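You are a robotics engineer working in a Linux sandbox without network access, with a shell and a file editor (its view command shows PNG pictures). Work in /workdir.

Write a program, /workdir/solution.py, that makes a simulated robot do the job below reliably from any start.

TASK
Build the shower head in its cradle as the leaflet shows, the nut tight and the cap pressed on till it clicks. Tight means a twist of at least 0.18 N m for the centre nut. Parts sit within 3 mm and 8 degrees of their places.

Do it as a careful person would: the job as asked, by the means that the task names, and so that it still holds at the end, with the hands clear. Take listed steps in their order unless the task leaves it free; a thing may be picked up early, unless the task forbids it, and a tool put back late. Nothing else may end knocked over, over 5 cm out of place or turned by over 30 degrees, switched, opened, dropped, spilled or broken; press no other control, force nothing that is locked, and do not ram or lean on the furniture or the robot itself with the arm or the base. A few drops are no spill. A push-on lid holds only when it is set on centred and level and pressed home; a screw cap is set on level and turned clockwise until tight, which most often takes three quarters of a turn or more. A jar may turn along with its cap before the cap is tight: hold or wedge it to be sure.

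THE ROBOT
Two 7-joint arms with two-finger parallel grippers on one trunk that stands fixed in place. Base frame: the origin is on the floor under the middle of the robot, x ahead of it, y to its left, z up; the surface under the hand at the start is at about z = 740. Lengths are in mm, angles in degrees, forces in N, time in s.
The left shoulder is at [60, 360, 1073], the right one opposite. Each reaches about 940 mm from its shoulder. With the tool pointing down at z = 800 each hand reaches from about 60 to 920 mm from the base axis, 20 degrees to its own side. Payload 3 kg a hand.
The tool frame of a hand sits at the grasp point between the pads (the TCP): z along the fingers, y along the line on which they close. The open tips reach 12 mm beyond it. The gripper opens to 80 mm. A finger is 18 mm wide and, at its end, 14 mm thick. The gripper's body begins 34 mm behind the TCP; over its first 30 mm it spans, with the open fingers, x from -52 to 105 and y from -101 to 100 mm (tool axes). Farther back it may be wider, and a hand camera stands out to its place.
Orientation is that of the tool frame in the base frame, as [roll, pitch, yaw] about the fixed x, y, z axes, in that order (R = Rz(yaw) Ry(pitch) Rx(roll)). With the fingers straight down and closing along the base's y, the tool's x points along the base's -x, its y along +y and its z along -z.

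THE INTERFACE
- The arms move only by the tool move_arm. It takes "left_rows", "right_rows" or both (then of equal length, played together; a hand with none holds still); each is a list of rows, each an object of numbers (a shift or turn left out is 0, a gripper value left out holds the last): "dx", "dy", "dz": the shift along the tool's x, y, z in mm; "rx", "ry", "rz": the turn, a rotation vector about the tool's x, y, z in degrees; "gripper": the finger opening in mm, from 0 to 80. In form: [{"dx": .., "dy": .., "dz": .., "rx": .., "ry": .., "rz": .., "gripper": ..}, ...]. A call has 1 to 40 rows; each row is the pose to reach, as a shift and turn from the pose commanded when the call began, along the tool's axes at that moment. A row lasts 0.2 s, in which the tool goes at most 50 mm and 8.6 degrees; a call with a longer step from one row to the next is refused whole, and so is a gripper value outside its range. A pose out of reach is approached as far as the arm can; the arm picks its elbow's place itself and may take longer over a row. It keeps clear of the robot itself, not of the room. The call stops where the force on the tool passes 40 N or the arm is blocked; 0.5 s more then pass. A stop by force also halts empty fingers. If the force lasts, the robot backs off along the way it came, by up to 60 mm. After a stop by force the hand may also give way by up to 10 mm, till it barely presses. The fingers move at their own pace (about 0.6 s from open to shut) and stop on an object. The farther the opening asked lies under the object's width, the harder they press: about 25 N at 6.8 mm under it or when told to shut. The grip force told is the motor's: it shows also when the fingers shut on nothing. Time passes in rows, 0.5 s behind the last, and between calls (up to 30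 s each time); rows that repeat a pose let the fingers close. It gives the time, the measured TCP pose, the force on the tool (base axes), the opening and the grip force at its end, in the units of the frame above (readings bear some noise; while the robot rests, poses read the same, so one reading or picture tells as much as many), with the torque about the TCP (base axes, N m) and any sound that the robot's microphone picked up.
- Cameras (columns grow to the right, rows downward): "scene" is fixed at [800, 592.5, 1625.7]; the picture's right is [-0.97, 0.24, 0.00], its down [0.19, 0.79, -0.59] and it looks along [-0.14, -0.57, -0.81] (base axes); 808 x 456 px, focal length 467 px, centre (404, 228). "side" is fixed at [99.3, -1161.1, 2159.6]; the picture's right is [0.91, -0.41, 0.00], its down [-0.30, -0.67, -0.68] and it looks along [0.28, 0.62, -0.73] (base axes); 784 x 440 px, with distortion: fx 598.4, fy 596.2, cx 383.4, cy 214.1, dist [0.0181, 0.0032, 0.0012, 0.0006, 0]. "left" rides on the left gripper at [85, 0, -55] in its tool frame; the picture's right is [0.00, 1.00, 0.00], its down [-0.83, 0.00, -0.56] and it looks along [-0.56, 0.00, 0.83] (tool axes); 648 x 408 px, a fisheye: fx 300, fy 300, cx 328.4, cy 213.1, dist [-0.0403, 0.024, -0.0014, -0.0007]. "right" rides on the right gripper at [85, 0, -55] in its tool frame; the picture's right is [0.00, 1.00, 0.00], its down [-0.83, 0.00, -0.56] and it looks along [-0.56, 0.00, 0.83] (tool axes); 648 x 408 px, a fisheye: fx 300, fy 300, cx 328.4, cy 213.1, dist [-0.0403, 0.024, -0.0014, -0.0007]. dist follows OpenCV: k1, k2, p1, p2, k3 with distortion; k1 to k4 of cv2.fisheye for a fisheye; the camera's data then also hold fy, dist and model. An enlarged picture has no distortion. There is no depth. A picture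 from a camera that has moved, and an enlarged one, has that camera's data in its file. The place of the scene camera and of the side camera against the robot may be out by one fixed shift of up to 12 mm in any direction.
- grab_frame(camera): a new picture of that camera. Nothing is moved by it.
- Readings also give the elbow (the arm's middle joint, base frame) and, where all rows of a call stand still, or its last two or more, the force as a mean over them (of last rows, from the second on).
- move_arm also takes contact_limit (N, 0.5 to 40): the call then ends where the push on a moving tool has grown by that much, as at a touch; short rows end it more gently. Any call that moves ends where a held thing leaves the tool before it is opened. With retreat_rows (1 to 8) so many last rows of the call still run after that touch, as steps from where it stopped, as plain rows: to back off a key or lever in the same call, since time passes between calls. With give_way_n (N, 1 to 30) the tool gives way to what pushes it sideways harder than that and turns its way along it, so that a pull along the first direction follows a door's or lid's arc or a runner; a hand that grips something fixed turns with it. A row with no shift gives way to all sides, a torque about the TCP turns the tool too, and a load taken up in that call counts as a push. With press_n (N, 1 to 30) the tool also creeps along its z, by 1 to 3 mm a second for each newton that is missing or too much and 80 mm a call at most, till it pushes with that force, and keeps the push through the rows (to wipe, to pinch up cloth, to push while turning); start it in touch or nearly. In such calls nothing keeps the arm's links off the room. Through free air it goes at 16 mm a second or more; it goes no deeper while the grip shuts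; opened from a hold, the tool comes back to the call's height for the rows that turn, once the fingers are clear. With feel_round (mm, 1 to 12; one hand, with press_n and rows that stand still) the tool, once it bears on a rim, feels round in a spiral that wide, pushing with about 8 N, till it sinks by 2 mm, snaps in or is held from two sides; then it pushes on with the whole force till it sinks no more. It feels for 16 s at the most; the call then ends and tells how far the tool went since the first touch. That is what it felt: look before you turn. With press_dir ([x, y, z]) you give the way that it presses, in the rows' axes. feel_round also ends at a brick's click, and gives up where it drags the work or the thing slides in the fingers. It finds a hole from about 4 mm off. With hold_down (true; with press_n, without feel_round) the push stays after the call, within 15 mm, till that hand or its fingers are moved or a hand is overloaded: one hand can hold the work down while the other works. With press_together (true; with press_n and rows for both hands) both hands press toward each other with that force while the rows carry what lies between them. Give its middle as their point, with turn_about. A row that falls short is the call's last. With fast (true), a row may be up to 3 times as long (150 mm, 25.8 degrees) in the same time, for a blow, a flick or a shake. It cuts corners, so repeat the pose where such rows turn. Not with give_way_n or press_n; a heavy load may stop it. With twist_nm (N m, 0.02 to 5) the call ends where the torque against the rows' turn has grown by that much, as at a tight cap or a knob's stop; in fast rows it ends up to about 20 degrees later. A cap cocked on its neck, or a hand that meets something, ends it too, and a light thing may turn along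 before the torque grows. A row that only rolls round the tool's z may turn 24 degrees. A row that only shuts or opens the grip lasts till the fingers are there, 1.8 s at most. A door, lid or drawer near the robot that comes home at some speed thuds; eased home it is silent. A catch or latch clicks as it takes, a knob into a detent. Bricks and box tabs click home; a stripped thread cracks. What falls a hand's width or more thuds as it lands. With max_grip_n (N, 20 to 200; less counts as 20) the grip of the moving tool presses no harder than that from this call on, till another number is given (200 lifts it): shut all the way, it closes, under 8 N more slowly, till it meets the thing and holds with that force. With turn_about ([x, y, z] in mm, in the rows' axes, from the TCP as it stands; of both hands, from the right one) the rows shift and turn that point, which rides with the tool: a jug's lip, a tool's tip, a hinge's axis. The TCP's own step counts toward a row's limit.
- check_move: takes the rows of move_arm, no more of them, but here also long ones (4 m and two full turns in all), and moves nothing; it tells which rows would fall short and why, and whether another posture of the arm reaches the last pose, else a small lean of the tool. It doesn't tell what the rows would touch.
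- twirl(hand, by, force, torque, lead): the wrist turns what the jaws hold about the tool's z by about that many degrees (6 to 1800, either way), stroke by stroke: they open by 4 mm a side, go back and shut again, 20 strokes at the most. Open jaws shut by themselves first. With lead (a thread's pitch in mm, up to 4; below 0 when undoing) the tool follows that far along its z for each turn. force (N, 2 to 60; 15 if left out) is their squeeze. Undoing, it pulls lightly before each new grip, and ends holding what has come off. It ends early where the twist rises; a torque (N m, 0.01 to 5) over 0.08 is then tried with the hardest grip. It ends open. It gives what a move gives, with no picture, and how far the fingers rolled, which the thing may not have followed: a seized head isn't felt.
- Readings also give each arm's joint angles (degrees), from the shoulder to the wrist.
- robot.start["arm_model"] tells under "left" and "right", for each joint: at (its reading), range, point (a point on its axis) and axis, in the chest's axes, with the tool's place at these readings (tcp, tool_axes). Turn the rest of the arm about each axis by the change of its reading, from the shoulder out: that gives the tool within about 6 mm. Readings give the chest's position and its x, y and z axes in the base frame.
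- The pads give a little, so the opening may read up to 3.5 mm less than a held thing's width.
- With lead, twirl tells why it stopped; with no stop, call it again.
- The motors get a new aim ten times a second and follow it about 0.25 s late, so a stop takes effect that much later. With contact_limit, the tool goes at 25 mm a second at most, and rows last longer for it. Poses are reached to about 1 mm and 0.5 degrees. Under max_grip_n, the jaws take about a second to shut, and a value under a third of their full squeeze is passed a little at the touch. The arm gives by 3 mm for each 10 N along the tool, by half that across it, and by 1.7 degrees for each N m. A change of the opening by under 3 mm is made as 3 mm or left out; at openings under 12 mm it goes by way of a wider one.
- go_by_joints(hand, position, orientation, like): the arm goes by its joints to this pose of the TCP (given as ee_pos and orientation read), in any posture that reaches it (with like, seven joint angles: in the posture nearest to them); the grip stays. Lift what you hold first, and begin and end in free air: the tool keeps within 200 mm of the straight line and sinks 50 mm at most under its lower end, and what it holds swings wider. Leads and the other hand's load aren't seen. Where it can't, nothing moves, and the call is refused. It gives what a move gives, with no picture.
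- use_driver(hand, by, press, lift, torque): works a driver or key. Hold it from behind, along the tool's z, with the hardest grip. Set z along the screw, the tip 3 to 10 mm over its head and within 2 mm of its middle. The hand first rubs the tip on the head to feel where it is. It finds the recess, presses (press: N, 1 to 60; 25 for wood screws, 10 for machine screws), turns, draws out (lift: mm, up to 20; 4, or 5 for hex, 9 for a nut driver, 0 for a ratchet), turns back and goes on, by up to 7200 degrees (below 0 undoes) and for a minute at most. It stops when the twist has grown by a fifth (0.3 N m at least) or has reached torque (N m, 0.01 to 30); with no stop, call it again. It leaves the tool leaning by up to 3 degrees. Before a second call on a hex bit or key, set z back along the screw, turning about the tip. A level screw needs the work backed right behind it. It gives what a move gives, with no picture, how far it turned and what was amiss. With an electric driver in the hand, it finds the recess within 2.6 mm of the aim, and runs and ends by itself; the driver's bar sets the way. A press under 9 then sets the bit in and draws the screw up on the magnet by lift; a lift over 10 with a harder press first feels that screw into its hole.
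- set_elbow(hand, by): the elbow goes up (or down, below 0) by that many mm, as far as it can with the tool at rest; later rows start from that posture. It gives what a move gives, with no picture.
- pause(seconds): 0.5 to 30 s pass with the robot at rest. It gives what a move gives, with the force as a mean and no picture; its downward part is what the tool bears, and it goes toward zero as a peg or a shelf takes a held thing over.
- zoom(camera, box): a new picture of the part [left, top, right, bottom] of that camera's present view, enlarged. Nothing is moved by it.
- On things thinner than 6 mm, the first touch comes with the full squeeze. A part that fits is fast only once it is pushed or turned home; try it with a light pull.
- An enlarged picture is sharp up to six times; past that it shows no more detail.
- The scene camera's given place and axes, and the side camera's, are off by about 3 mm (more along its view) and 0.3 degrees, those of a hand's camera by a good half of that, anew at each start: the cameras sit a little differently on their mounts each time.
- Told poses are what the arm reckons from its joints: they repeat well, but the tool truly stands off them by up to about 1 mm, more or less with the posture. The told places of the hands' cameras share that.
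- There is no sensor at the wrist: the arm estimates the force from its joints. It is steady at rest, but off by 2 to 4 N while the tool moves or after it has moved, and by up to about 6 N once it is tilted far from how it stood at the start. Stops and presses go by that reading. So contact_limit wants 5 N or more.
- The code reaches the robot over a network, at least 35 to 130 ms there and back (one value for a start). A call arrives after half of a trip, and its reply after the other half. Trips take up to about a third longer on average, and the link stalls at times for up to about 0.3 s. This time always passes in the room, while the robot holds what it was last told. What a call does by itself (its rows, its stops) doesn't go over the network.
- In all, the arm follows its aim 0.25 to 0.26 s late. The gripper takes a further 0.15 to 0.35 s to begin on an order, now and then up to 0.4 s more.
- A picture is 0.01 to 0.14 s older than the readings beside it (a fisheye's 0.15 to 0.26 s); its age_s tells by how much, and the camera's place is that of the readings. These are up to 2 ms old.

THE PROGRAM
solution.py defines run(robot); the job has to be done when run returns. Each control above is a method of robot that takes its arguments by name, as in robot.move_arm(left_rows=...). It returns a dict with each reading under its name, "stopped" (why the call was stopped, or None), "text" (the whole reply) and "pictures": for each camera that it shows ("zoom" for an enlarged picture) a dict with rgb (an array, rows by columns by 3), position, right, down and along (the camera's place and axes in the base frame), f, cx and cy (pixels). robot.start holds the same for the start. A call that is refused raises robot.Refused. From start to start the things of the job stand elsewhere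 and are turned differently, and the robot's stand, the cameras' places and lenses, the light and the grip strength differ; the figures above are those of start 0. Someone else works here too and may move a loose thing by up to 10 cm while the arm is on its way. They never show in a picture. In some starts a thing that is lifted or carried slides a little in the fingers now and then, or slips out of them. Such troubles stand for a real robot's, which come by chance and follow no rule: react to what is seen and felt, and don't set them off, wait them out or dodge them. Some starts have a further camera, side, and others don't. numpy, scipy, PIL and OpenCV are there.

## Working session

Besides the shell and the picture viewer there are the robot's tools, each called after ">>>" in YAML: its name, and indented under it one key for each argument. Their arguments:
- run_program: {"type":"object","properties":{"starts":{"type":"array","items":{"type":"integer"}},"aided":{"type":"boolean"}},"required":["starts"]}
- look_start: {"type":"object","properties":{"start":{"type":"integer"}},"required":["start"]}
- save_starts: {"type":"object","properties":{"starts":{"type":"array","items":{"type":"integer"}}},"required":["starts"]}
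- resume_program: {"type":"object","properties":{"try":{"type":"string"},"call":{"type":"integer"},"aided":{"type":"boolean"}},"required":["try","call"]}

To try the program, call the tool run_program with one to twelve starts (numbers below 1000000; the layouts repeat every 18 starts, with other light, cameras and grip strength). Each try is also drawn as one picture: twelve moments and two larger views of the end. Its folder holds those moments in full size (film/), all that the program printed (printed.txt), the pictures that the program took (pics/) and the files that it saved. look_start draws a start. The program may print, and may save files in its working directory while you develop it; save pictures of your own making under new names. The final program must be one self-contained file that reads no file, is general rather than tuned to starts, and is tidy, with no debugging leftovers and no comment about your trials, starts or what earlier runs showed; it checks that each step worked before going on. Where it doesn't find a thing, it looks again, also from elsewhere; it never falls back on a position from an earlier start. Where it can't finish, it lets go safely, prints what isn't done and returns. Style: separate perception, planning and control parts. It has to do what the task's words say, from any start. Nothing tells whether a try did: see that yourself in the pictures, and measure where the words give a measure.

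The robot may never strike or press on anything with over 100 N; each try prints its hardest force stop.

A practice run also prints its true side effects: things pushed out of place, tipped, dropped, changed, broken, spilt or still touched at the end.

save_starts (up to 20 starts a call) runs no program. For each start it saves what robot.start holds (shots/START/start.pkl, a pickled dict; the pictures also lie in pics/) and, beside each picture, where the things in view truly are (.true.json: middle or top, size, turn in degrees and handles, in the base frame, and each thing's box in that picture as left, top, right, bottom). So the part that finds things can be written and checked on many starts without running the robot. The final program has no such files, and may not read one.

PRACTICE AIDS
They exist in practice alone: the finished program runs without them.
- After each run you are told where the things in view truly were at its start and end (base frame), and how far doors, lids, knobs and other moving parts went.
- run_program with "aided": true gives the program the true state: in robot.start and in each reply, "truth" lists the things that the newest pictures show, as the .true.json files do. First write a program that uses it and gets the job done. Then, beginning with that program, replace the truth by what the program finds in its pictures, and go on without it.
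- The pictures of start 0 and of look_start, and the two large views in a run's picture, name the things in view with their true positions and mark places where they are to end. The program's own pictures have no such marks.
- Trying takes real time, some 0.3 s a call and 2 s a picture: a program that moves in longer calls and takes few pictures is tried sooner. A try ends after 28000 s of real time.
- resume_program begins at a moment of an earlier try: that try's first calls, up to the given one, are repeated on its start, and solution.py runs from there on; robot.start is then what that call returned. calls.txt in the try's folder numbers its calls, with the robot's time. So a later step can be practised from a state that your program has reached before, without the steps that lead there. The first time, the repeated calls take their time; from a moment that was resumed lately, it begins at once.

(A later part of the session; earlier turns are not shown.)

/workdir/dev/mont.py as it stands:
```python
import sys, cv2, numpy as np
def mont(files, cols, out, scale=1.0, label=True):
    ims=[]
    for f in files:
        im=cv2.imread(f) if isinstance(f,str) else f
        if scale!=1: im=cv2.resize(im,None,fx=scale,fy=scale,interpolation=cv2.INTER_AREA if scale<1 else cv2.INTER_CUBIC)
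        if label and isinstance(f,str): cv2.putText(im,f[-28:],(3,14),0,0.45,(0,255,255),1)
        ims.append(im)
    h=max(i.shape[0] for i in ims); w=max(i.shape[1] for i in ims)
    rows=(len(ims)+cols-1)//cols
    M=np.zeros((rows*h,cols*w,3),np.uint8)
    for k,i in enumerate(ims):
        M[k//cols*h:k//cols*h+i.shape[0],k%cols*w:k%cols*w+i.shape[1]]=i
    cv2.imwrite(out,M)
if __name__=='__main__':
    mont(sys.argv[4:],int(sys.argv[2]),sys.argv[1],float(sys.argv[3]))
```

View /workdir/view/a.png

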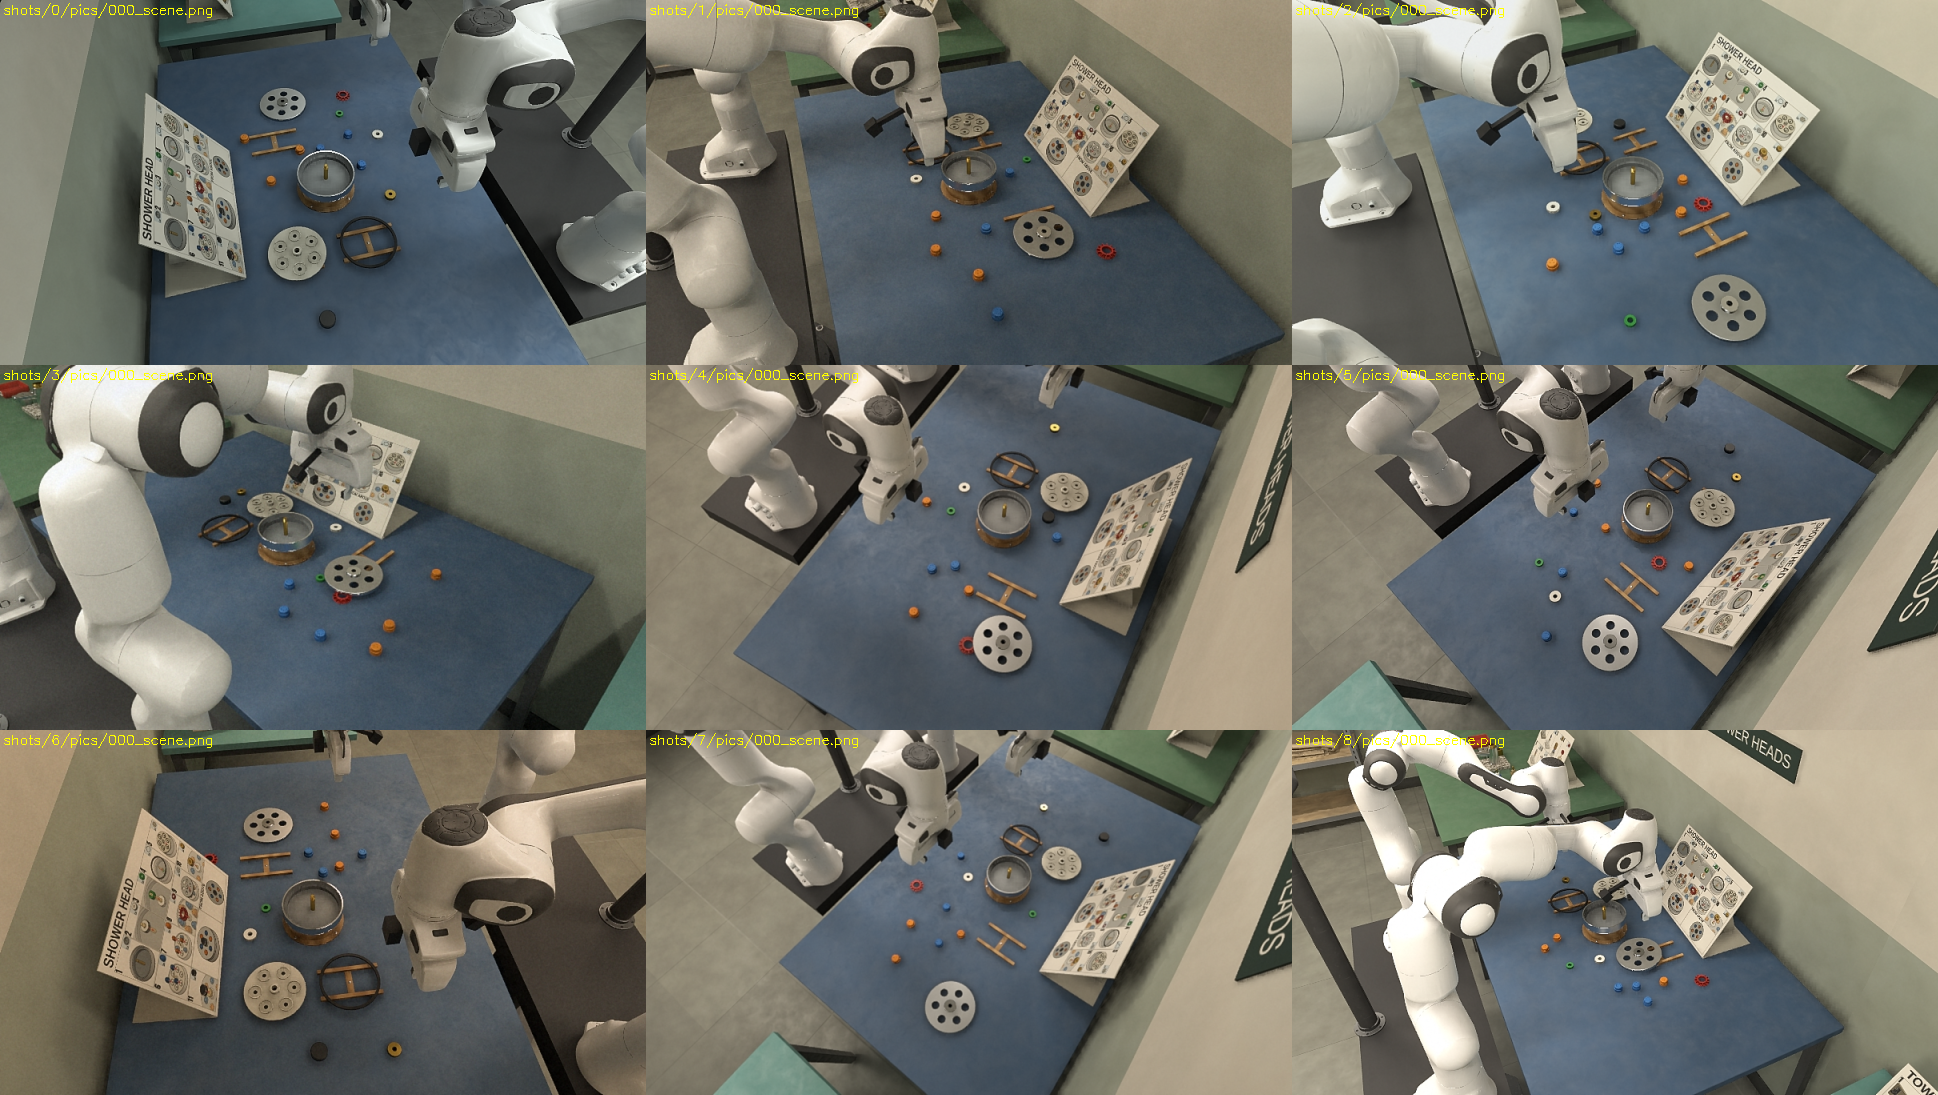

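View /workdir/view/b.png

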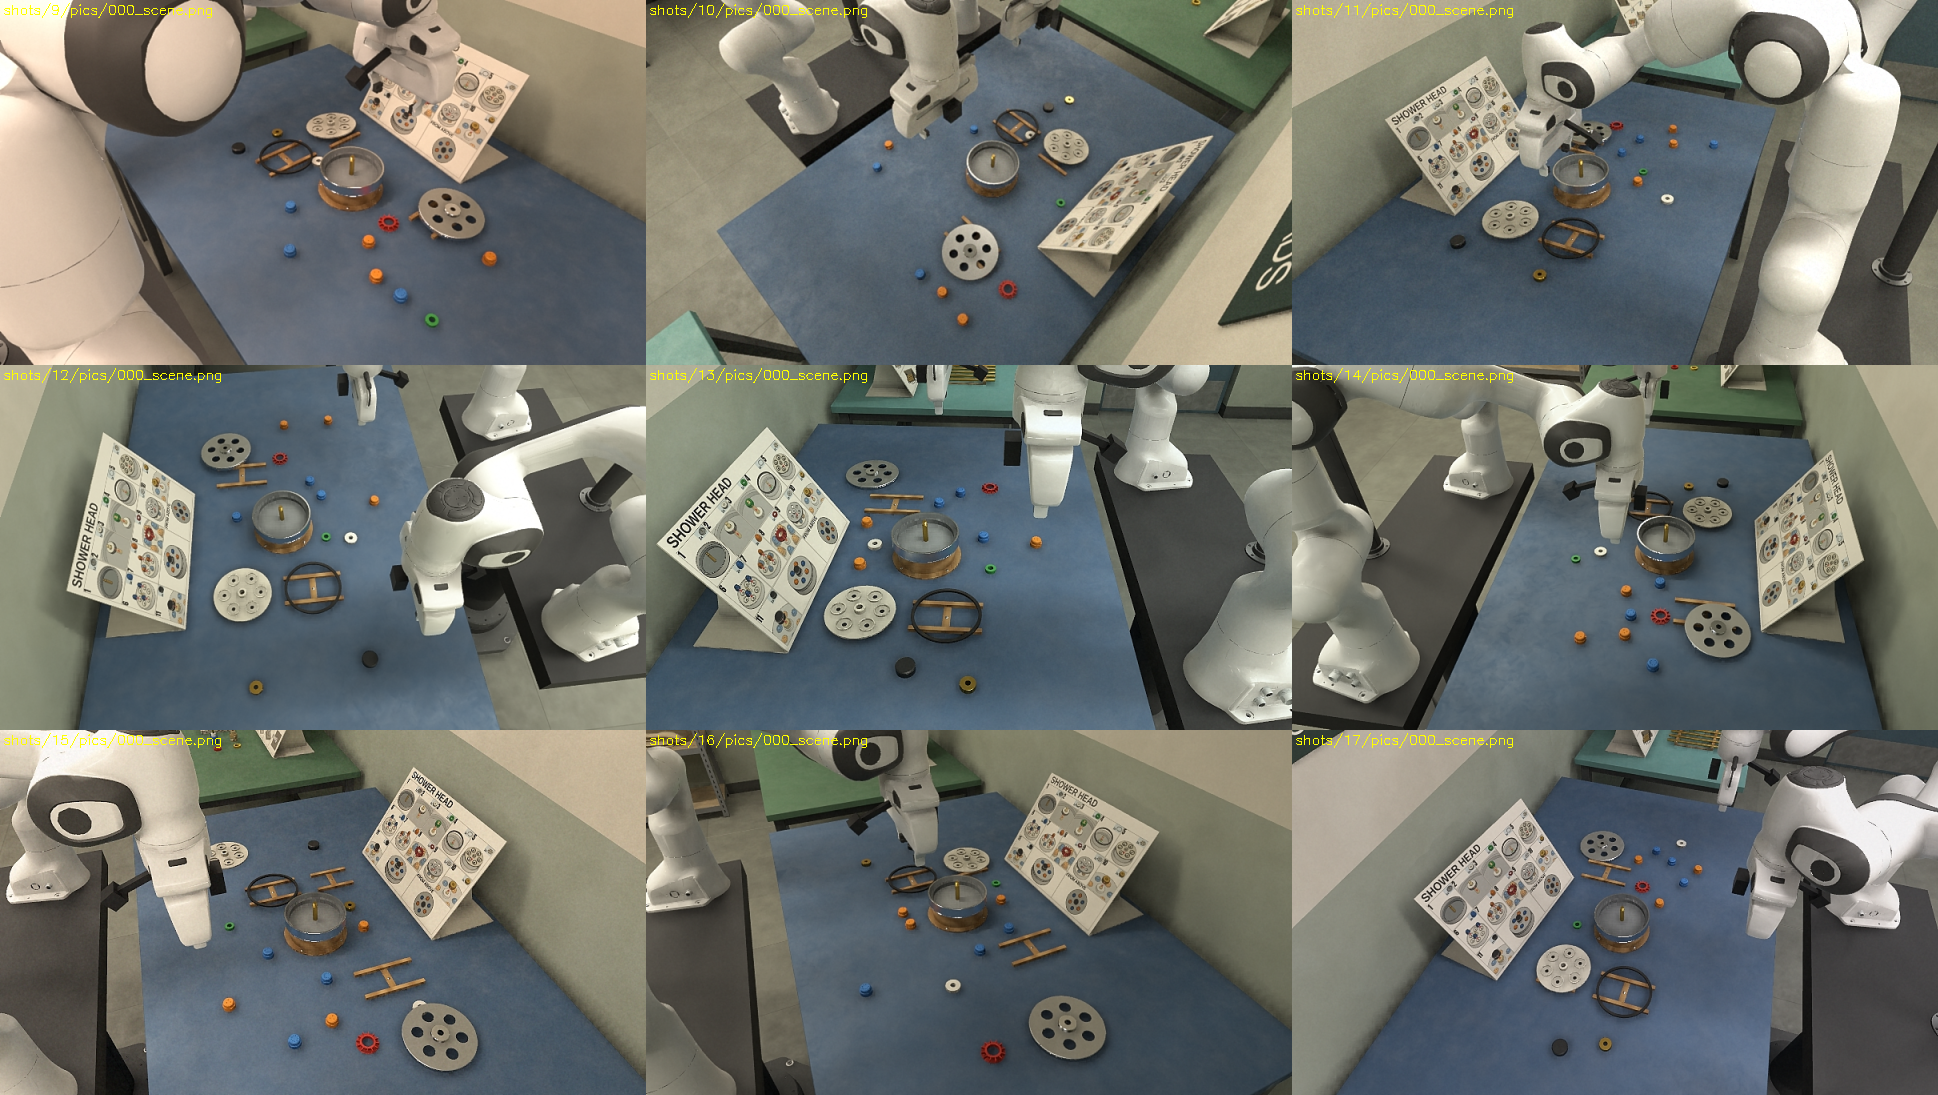

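```bash
cd /workdir; python3 - <<'E'
import json,pickle
for s in range(18):
    T={}
    for c in ['scene','left','right','side']:
        for t in json.load(open(f'shots/{s}/pics/000_{c}.true.json'))['things']:
            T[(t['name'],tuple(t['centre']))]=t
    print(s,[(k[0],t['tilt'],t['foot_top_z']) for k,t in T.items() if t['tilt'] or k[0] in('spray face','pod carrier')], len(T))
E
cat > dev/lib0.py <<'E'
import numpy as np, cv2, math
from scipy.spatial.transform import Rotation as Rot
def rpy2R(o): return Rot.from_euler('xyz',o,degrees=True).as_matrix()
def down(yaw=0, tilt=0):
    return Rot.from_euler('z',yaw,degrees=True).as_matrix()@Rot.from_euler('y',-tilt,degrees=True).as_matrix()@np.diag([-1.,1,-1])
class Arm:
    def __init__(s,robot,name):
        s.r=robot; s.n=name; s.last=robot.start
        s.p=np.array(robot.start[name+'_ee_pos'],float); s.R=rpy2R(robot.start[name+'_orientation'])
    def upd(s,res):
        s.last=res
        s.p=np.array(res[s.n+'_ee_pos'],float); s.R=rpy2R(res[s.n+'_orientation'])
    def rows(s,p,R,g=None,step=45,astep=8):
        d=s.R.T@(np.array(p,float)-s.p); rv=Rot.from_matrix(s.R.T@R).as_rotvec(degrees=True)
        n=max(1,int(math.ceil(max(np.linalg.norm(d)/step,np.linalg.norm(rv)/astep))))
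        out=[]
        for i in range(1,n+1):
            f=i/n; row=dict(zip(['dx','dy','dz','rx','ry','rz'],[float(x) for x in np.r_[d*f,rv*f]]))
            if g is not None: row['gripper']=g
            out.append(row)
        return out
    def go(s,p,R=None,g=None,step=45,astep=8,hold=1,**kw):
        R=s.R if R is None else R
        rows=s.rows(p,R,g,step,astep); rows+= [rows[-1]]*hold
        res=s.r.move_arm(**{s.n+'_rows':rows},**kw); s.upd(res)
        print(s.n,'to',np.round(p,1),'at',s.p,res[s.n+'_orientation'],res['stopped'],res[s.n+'_wrist_force'],res[s.n+'_gripper_width'],'t',res['t'],list(res.get('pictures',{}).keys()))
        return res
E
cat dev/lib0.py > solution.py; cat >> solution.py <<'E'
def run(robot):
    L=Arm(robot,'left'); R=Arm(robot,'right')
    res=L.go([500,300,1075],down(0))
    print(res['text'])
    R.go([780,0,1000],down(0,20))
    r=robot.grab_frame(camera='right'); print(r['text'], r.keys())
    for b in ([130,20,330,150],[310,20,510,150],[130,130,330,260],[310,130,510,260],[130,240,330,370],[310,240,510,370],[130,40,520,290]):
        r=robot.zoom(camera='right',box=b)
    print(r['text'],{k:(v.shape if k=='rgb' else v) for k,v in r['pictures']['zoom'].items()})
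E
```

```text
0 [('pod carrier', 0, [750.0, 765.0]), ('spray face', 0, [740.0, 760.0])] 15
1 [('pod carrier', 0, [752.0, 767.0]), ('spray face', 6, [739.0, 777.0])] 14
2 [('pod carrier', 0, [740.0, 755.0]), ('spray face', 0, [740.0, 760.0])] 15
3 [('pod carrier', 0, [750.0, 765.0]), ('spray face', 0, [749.0, 770.0])] 15
4 [('pod carrier', 0, [750.0, 765.0]), ('spray face', 4, [740.0, 770.0])] 15
5 [('pod carrier', 0, [750.0, 765.0]), ('spray face', 0, [740.0, 760.0])] 15
6 [('pod carrier', 0, [750.0, 765.0]), ('spray face', 0, [740.0, 760.0])] 15
7 [('pod carrier', 0, [750.0, 765.0]), ('spray face', 0, [740.0, 760.0])] 15
8 [('pod carrier', 0, [750.0, 765.0]), ('spray face', 4, [738.0, 773.0])] 15
9 [('pod carrier', 8, [739.0, 776.0]), ('spray face', 6, [737.0, 780.0])] 15
10 [('pod carrier', 7, [740.0, 772.0]), ('spray face', 6, [737.0, 778.0])] 15
11 [('pod carrier', 0, [750.0, 765.0]), ('spray face', 5, [737.0, 777.0])] 15
12 [('pod carrier', 0, [750.0, 765.0]), ('spray face', 4, [739.0, 771.0])] 15
13 [('pod carrier', 0, [750.0, 765.0]), ('spray face', 0, [740.0, 760.0])] 15
14 [('pod carrier', 0, [750.0, 765.0]), ('spray face', 4, [738.0, 772.0])] 15
15 [('pod carrier', 0, [740.0, 755.0]), ('spray face', 3, [738.0, 770.0])] 14
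16 [('pod carrier', 0, [750.0, 765.0]), ('spray face', 0, [740.0, 760.0])] 15
17 [('pod carrier', 0, [750.0, 765.0]), ('spray face', 0, [740.0, 760.0])] 15
```

>>> run_program:
  starts: [0]
  aided: true

```text
start 0: the program ran to its end; ended at 5 s after 10 calls; force stops 0; side effects: none; picture: runs/002_start0/film.png
truly, at the start (base frame, mm): white strainer middle [442.0, -160.0, 744.0], turned -35.0 degrees; flow limiter middle [535.0, -279.0, 744.0], turned 124.0 degrees; rubber seal middle [585.0, 195.0, 753.0], turned -90.0 degrees; pod carrier middle [769.0, 183.0, 757.0], turned 177.0 degrees; rain pod middle [633.0, -140.0, 750.0], turned -41.0 degrees; mist pod middle [695.0, -151.0, 750.0], turned 25.0 degrees; rain pod middle [529.0, -50.0, 750.0], turned -95.0 degrees; mist pod middle [799.0, -56.0, 750.0], turned -168.0 degrees; rain pod middle [534.0, -179.0, 750.0], turned -86.0 degrees; mist pod middle [854.0, -237.0, 750.0], turned -92.0 degrees; pulse turbine middle [500.0, -365.0, 745.0], turned -149.0 degrees; spray face middle [710.0, -369.0, 750.0], turned 166.0 degrees; centre nut middle [481.0, 69.0, 746.0], turned -39.0 degrees; trim cap middle [734.0, 359.0, 748.0], turned -24.0 degrees; shower housing middle [650.0, 0.0, 796.0], turned -90.0 degrees
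truly, at the end (base frame, mm): white strainer middle [442.0, -160.0, 744.0], turned -35.0 degrees; flow limiter middle [535.0, -279.0, 744.0], turned 124.0 degrees; rubber seal middle [585.0, 195.0, 753.0], turned -90.0 degrees; pod carrier middle [769.0, 183.0, 757.0], turned 177.0 degrees; rain pod middle [633.0, -140.0, 750.0], turned -41.0 degrees; mist pod middle [695.0, -151.0, 750.0], turned 25.0 degrees; rain pod middle [529.0, -50.0, 750.0], turned -95.0 degrees; mist pod middle [799.0, -56.0, 750.0], turned -168.0 degrees; rain pod middle [534.0, -179.0, 750.0], turned -86.0 degrees; mist pod middle [854.0, -237.0, 750.0], turned -92.0 degrees; pulse turbine middle [500.0, -365.0, 745.0], turned -149.0 degrees; spray face middle [710.0, -369.0, 750.0], turned 166.0 degrees; centre nut middle [481.0, 69.0, 746.0], turned -39.0 degrees; trim cap middle [734.0, 359.0, 748.0], turned -24.0 degrees; shower housing middle [650.0, 0.0, 796.0], turned -90.0 degrees; leaflet middle [1000.0, 8.0, 873.0], turned -89.0 degrees
left to [ 500  300 1075] at [ 499.9  300.6 1074.6] [-179.9, 0.0, -180.0] None [0.6, -0.8, -0.2] 80.0 t 1.2 []
t: 1.2
left_ee_pos: [499.9, 300.6, 1074.6]
left_orientation: [-179.9, 0.0, -180.0]
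left_wrist_force: [0.6, -0.8, -0.2]
left_wrist_torque: [0.21, 0.01, 0.15]
left_gripper_width: 80.0
left_grasp_force: 0.1
left_joint angles: [5.2, -18.0, 2.3, 137.5, 0.9, 60.5, 7.0]
left_elbow: [41.0, 358.0, 1399.1]
right_ee_pos: [466.6, -273.8, 1041.2]
right_orientation: [179.9, -0.1, 179.8]
right_wrist_force: [-1.4, 0.6, -0.6]
right_wrist_torque: [-0.12, -0.09, 0.11]
right_gripper_width: 80.0
right_grasp_force: 0.0
right_joint angles: [5.4, -21.0, 6.3, 145.3, 2.9, 55.7, 9.9]
right_elbow: [22.9, -354.0, 1396.9]
left joints allow a turn about the tool's z of: [260.0, -120.0]
chest position: [0.1, 0.1, 1073.1]
chest axes: [[1.0, 0.0001, 0.0], [-0.0001, 1.0, 0.0], [0.0, 0.0, 1.0]]
right to [ 780    0 1000] at [ 7.801e+02 -3.000e-01  9.998e+02] [-179.9, 20.0, 180.0] None [-1.0, -0.4, -1.4] 80.0 t 4.2 []
taken dict_keys(['stopped', 'text', 'taken', 'truth', 'pictures'])
1.18 times; it has an f, cx and cy of its own {'position': array([ 6.8150e+02, -1.0000e-01,  1.0218e+03]), 'right': array([ 0.0015,  1.    , -0.0014]), 'down': array([5.863e-01, 3.000e-04, 8.101e-01]), 'along': array([ 0.8101, -0.0019, -0.5863]), 'f': 354.5, 'cx': 332.1, 'cy': 412.6, 'age_s': 0.191, 'rgb': (648, 648, 3)}
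```

```bash
cd /workdir; ls -R runs | head -80; cat runs/002_start0/calls.txt; python3 dev/mont.py view/a.png 3 1 runs/002_start0/pics/*zoom.png
```

```text
runs:
002_start0

runs/002_start0:
calls.txt
film
film.png
pics
printed.txt
solution.py

runs/002_start0/film:
00_0s.png
01_0s.png
02_0s.png
03_0s.png
04_0s.png
05_0s.png
06_5s.png
07_5s.png
08_5s.png
09_5s.png
10_5s.png
11_5s.png

runs/002_start0/pics:
000_left.json
000_left.png
000_right.json
000_right.png
000_scene.json
000_scene.png
000_side.json
000_side.png
003_right.json
003_right.png
004_zoom.json
004_zoom.png
005_zoom.json
005_zoom.png
006_zoom.json
006_zoom.png
007_zoom.json
007_zoom.png
008_zoom.json
008_zoom.png
009_zoom.json
009_zoom.png
010_zoom.json
010_zoom.png
1 1.2 s move_arm
2 4.2 s move_arm
3 4.3 s grab_frame
4 4.4 s zoom
5 4.5 s zoom
6 4.6 s zoom
7 4.7 s zoom
8 4.8 s zoom
9 4.9 s zoom
10 5.0 s zoom
```

View /workdir/view/a.png

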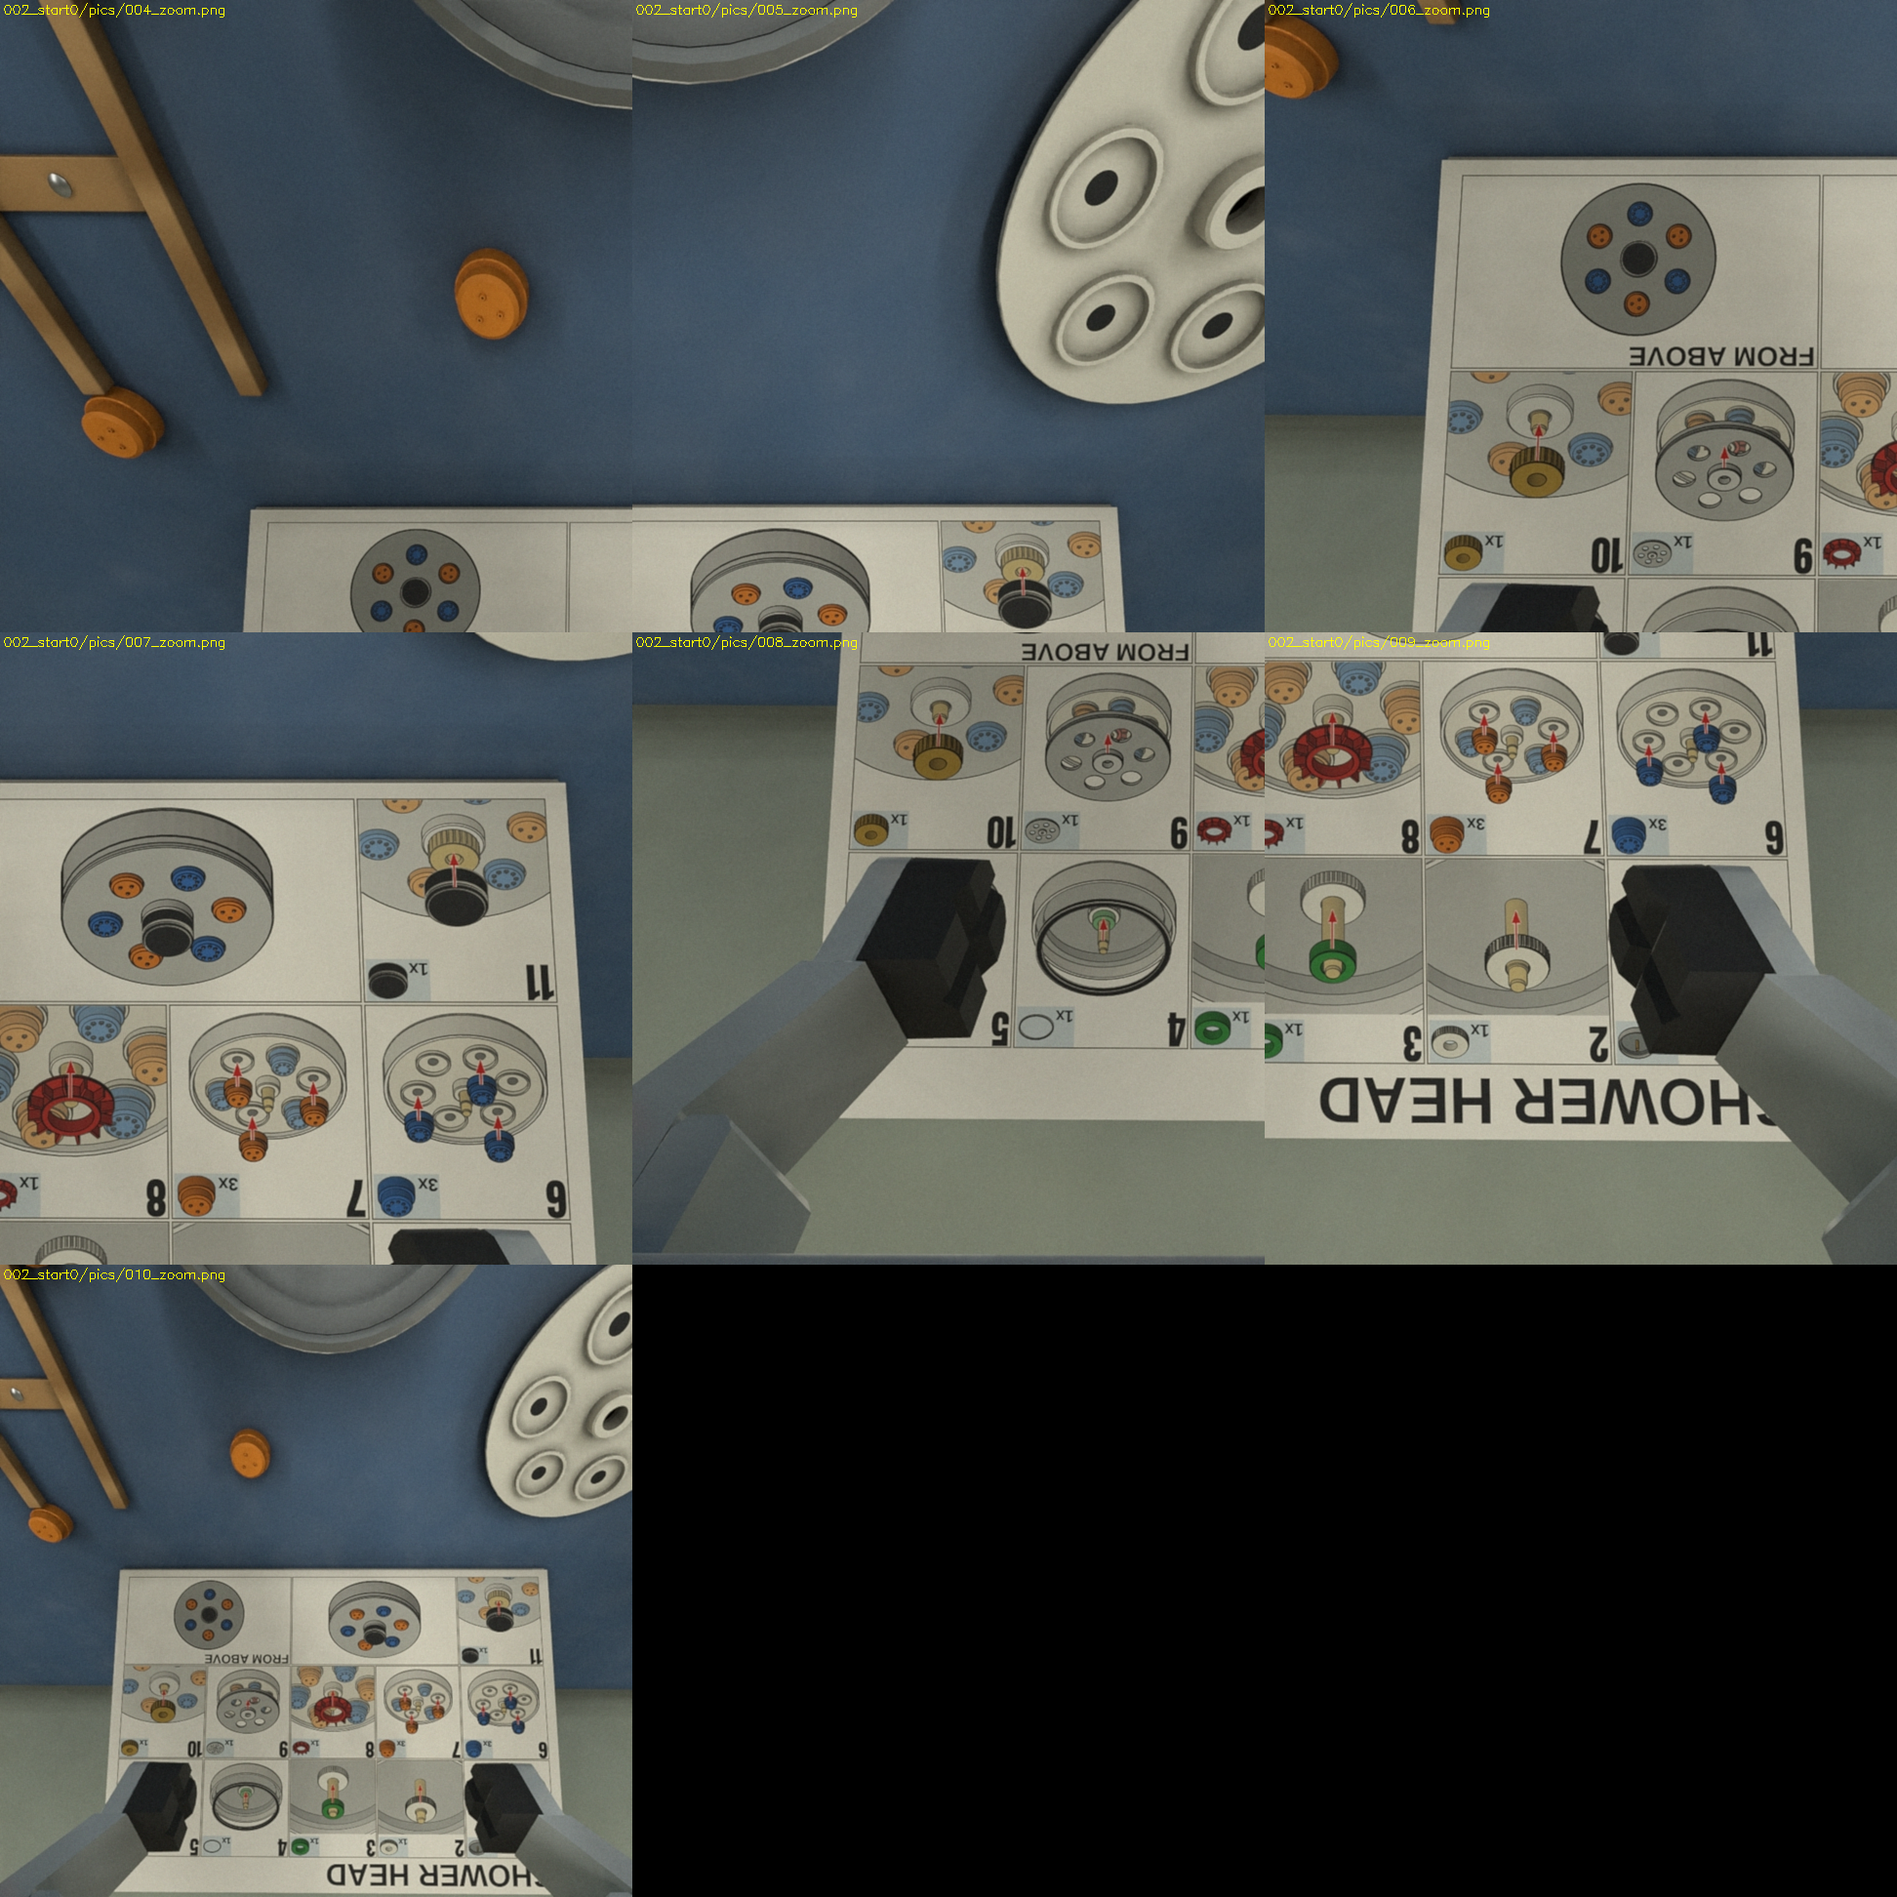

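View /workdir/runs/002_start0/film.png

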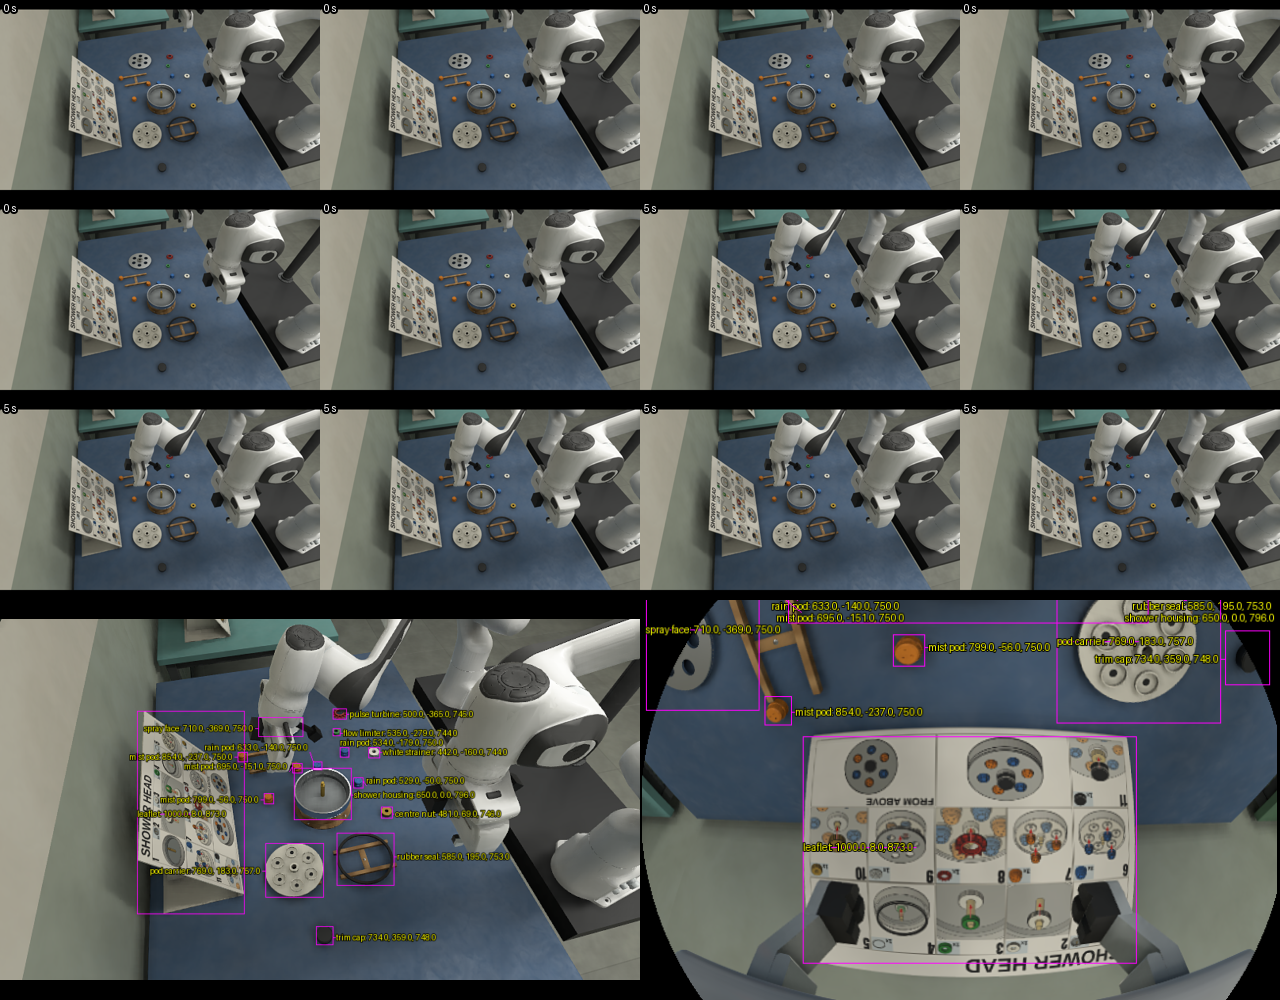

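```bash
cd /workdir; cat >> dev/lib0.py <<'E'
def proj(cam,P):
    d=np.asarray(P,float)-cam['position']
    x,y,z=d@cam['right'],d@cam['down'],d@cam['along']
    if cam.get('model')=='fisheye':
        r=np.hypot(x,y); th=np.arctan2(r,z); k=cam['dist']
        td=th*(1+k[0]*th**2+k[1]*th**4+k[2]*th**6+k[3]*th**8)
        s=td/np.maximum(r,1e-9)
        return np.stack([cam['f']*x*s+cam['cx'],cam['fy']*y*s+cam['cy']],-1)
    return np.stack([cam['f']*x/z+cam['cx'],cam['f']*y/z+cam['cy']],-1)
def zoom_at(robot,name,cam,P,rad):
    P=np.array(P,float)
    c=proj(cam,P); r=max(np.abs(proj(cam,P+rad*np.asarray(v))-c).max() for v in (cam['right'],cam['down']))
    return robot.zoom(camera=name,box=[float(max(0,c[0]-r)),float(max(0,c[1]-r)),float(min(648,c[0]+r)),float(min(408,c[1]+r))])
E
cat dev/lib0.py > solution.py; cat >> solution.py <<'E'
def run(robot):
    L=Arm(robot,'left'); R=Arm(robot,'right')
    res=L.go([500,350,1075],down(0))
    R.go([780,0,1080],down(0,42))
    cam=robot.grab_frame(camera='right')['pictures']['right']
    for P in ([1020,130,930],[1020,0,930],[1020,-130,930],[975,130,860],[975,0,860],[975,-130,860],[930,100,790],[930,-100,790]):
        zoom_at(robot,'right',cam,P,85)
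    # housing from oblique, then from above
    R.go([620,0,900],down(0,10))
    cam=robot.grab_frame(camera='right')['pictures']['right']
    zoom_at(robot,'right',cam,[650,0,800],95)
    zoom_at(robot,'right',cam,[650,0,815],42)
    R.go([700,0,920],down(0,-20))
    cam=robot.grab_frame(camera='right')['pictures']['right']
    zoom_at(robot,'right',cam,[650,0,810],95)
    # low views
    R.go([640,-369,900],down(0,0))
    R.go([640,-369,800],down(0,25))
    cam=robot.grab_frame(camera='right')['pictures']['right']
    zoom_at(robot,'right',cam,[710,-369,750],90)
    zoom_at(robot,'right',cam,[710,-369,755],30)
    R.go([440,-365,800],down(0,25))
    cam=robot.grab_frame(camera='right')['pictures']['right']
    zoom_at(robot,'right',cam,[500,-365,745],32)
    R.go([470,-279,800],down(0,25))
    cam=robot.grab_frame(camera='right')['pictures']['right']
    zoom_at(robot,'right',cam,[535,-279,745],24)
    R.go([470,-179,800],down(0,25))
    cam=robot.grab_frame(camera='right')['pictures']['right']
    zoom_at(robot,'right',cam,[534,-179,750],24)
    R.go([400,-160,800],down(0,15))
    cam=robot.grab_frame(camera='right')['pictures']['right']
    zoom_at(robot,'right',cam,[442,-160,745],24)
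    R.go([400,-300,1000],down(0,0))
    L.go([670,359,800],down(0,25))
    cam=robot.grab_frame(camera='left')['pictures']['left']
    zoom_at(robot,'left',cam,[734,359,748],28)
    L.go([690,220,810],down(0,25))
    cam=robot.grab_frame(camera='left')['pictures']['left']
    zoom_at(robot,'left',cam,[769,183,757],85)
    zoom_at(robot,'left',cam,[769,183,757],35)
    L.go([520,195,810],down(0,25))
    cam=robot.grab_frame(camera='left')['pictures']['left']
    zoom_at(robot,'left',cam,[585,195,750],90)
    L.go([430,69,800],down(0,20))
    cam=robot.grab_frame(camera='left')['pictures']['left']
    zoom_at(robot,'left',cam,[481,69,746],24)
    zoom_at(robot,'left',cam,[650,0,790],100)
E
```

```text
(no output)
```

>>> run_program:
  starts: [0]

```text
start 0: the program ran to its end; ended at 33 s after 50 calls; force stops 0; side effects: none; picture: runs/003_start0/film.png
truly, at the start (base frame, mm): white strainer middle [442.0, -160.0, 744.0], turned -35.0 degrees; flow limiter middle [535.0, -279.0, 744.0], turned 124.0 degrees; rubber seal middle [585.0, 195.0, 753.0], turned -90.0 degrees; pod carrier middle [769.0, 183.0, 757.0], turned 177.0 degrees; rain pod middle [633.0, -140.0, 750.0], turned -41.0 degrees; mist pod middle [695.0, -151.0, 750.0], turned 25.0 degrees; rain pod middle [529.0, -50.0, 750.0], turned -95.0 degrees; mist pod middle [799.0, -56.0, 750.0], turned -168.0 degrees; rain pod middle [534.0, -179.0, 750.0], turned -86.0 degrees; mist pod middle [854.0, -237.0, 750.0], turned -92.0 degrees; pulse turbine middle [500.0, -365.0, 745.0], turned -149.0 degrees; spray face middle [710.0, -369.0, 750.0], turned 166.0 degrees; centre nut middle [481.0, 69.0, 746.0], turned -39.0 degrees; trim cap middle [734.0, 359.0, 748.0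], turned -24.0 degrees; shower housing middle [650.0, 0.0, 796.0], turned -90.0 degrees
truly, at the end (base frame, mm): white strainer middle [442.0, -160.0, 744.0], turned -35.0 degrees; flow limiter middle [535.0, -279.0, 744.0], turned 124.0 degrees; rubber seal middle [585.0, 195.0, 753.0], turned -90.0 degrees; pod carrier middle [769.0, 183.0, 757.0], turned 177.0 degrees; rain pod middle [633.0, -140.0, 750.0], turned -41.0 degrees; mist pod middle [695.0, -151.0, 750.0], turned 25.0 degrees; rain pod middle [529.0, -50.0, 750.0], turned -95.0 degrees; mist pod middle [799.0, -56.0, 750.0], turned -168.0 degrees; rain pod middle [534.0, -179.0, 750.0], turned -86.0 degrees; mist pod middle [854.0, -237.0, 750.0], turned -92.0 degrees; pulse turbine middle [500.0, -365.0, 745.0], turned -149.0 degrees; spray face middle [710.0, -369.0, 750.0], turned 166.0 degrees; centre nut middle [481.0, 69.0, 746.0], turned -39.0 degrees; trim cap middle [734.0, 359.0, 748.0], turned -24.0 degrees; shower housing middle [650.0, 0.0, 796.0], turned -90.0 degrees
left to [ 500  350 1075] at [ 499.5  349.6 1074.7] [-179.9, 0.0, -180.0] None [2.1, -0.9, 0.6] 80.0 t 1.6 []
right to [ 780    0 1080] at [7.7980e+02 2.0000e-01 1.0797e+03] [-179.7, 41.8, 180.0] None [-1.0, -0.6, -2.5] 80.0 t 4.4 []
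right to [620   0 900] at [ 6.208e+02 -4.000e-01  8.994e+02] [179.7, 10.3, -179.9] None [-0.4, -0.3, -2.2] 80.0 t 7.3 []
right to [700   0 920] at [7.000e+02 1.000e-01 9.203e+02] [-179.9, -20.1, -179.9] None [-1.5, 1.0, -0.7] 80.0 t 9.4 []
right to [ 640 -369  900] at [ 639.8 -369.   899.7] [179.8, -0.1, 179.7] None [-0.8, 0.4, -1.6] 80.0 t 12.4 []
right to [ 640 -369  800] at [ 639.9 -369.1  800.7] [-179.9, 25.1, -179.5] None [-2.8, -0.6, -1.6] 80.0 t 14.0 []
right to [ 440 -365  800] at [ 440.6 -364.1  800.1] [-180.0, 24.8, 179.6] None [-0.6, -0.3, -1.2] 80.0 t 16.9 []
right to [ 470 -279  800] at [ 468.9 -278.6  799. ] [180.0, 25.3, -179.8] None [-1.3, -1.0, -0.3] 80.0 t 18.4 []
right to [ 470 -179  800] at [ 469.7 -178.9  800.1] [-179.8, 24.8, -179.7] None [-0.8, -0.4, -2.4] 80.0 t 20.2 []
right to [ 400 -160  800] at [ 400.6 -159.7  800.2] [179.8, 15.2, 179.7] None [-2.1, -0.5, -0.8] 80.0 t 21.8 []
right to [ 400 -300 1000] at [ 400.  -299.2 1000.2] [180.0, -0.3, 180.0] None [0.4, 0.0, -1.7] 80.0 t 24.6 []
left to [670 359 800] at [670.  359.7 799.6] [179.8, 25.0, 179.8] None [0.8, 0.8, 1.5] 80.0 t 26.9 []
left to [690 220 810] at [690.  220.4 811.3] [-180.0, 25.0, -179.9] None [0.0, -0.3, 2.1] 80.0 t 28.9 []
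left to [520 195 810] at [520.5 195.4 809.5] [-180.0, 25.1, -179.9] None [1.4, 0.7, 1.3] 80.0 t 30.8 []
left to [430  69 800] at [429.2  68.1 800.3] [-179.8, 19.7, 180.0] None [1.4, -0.2, 0.7] 80.0 t 32.6 []
```

```bash
cd /workdir; python3 - <<'E'
import sys,glob,cv2; sys.path.insert(0,'dev')
from mont import mont
f=sorted(glob.glob('runs/003_start0/pics/*zoom.png')); print(len(f),f[8:])
ims=[cv2.rotate(cv2.imread(x),cv2.ROTATE_180) for x in f]
mont(ims[:8],3,'view/a.png',0.75)
mont(ims[8:14],3,'view/b.png',0.85)
mont(ims[14:],3,'view/c.png',0.75)
E
```

```text
23 ['runs/003_start0/pics/015_zoom.png', 'runs/003_start0/pics/016_zoom.png', 'runs/003_start0/pics/019_zoom.png', 'runs/003_start0/pics/024_zoom.png', 'runs/003_start0/pics/025_zoom.png', 'runs/003_start0/pics/028_zoom.png', 'runs/003_start0/pics/032_zoom.png', 'runs/003_start0/pics/035_zoom.png', 'runs/003_start0/pics/038_zoom.png', 'runs/003_start0/pics/043_zoom.png', 'runs/003_start0/pics/046_zoom.png', 'runs/003_start0/pics/047_zoom.png', 'runs/003_start0/pics/051_zoom.png', 'runs/003_start0/pics/054_zoom.png', 'runs/003_start0/pics/055_zoom.png']
```

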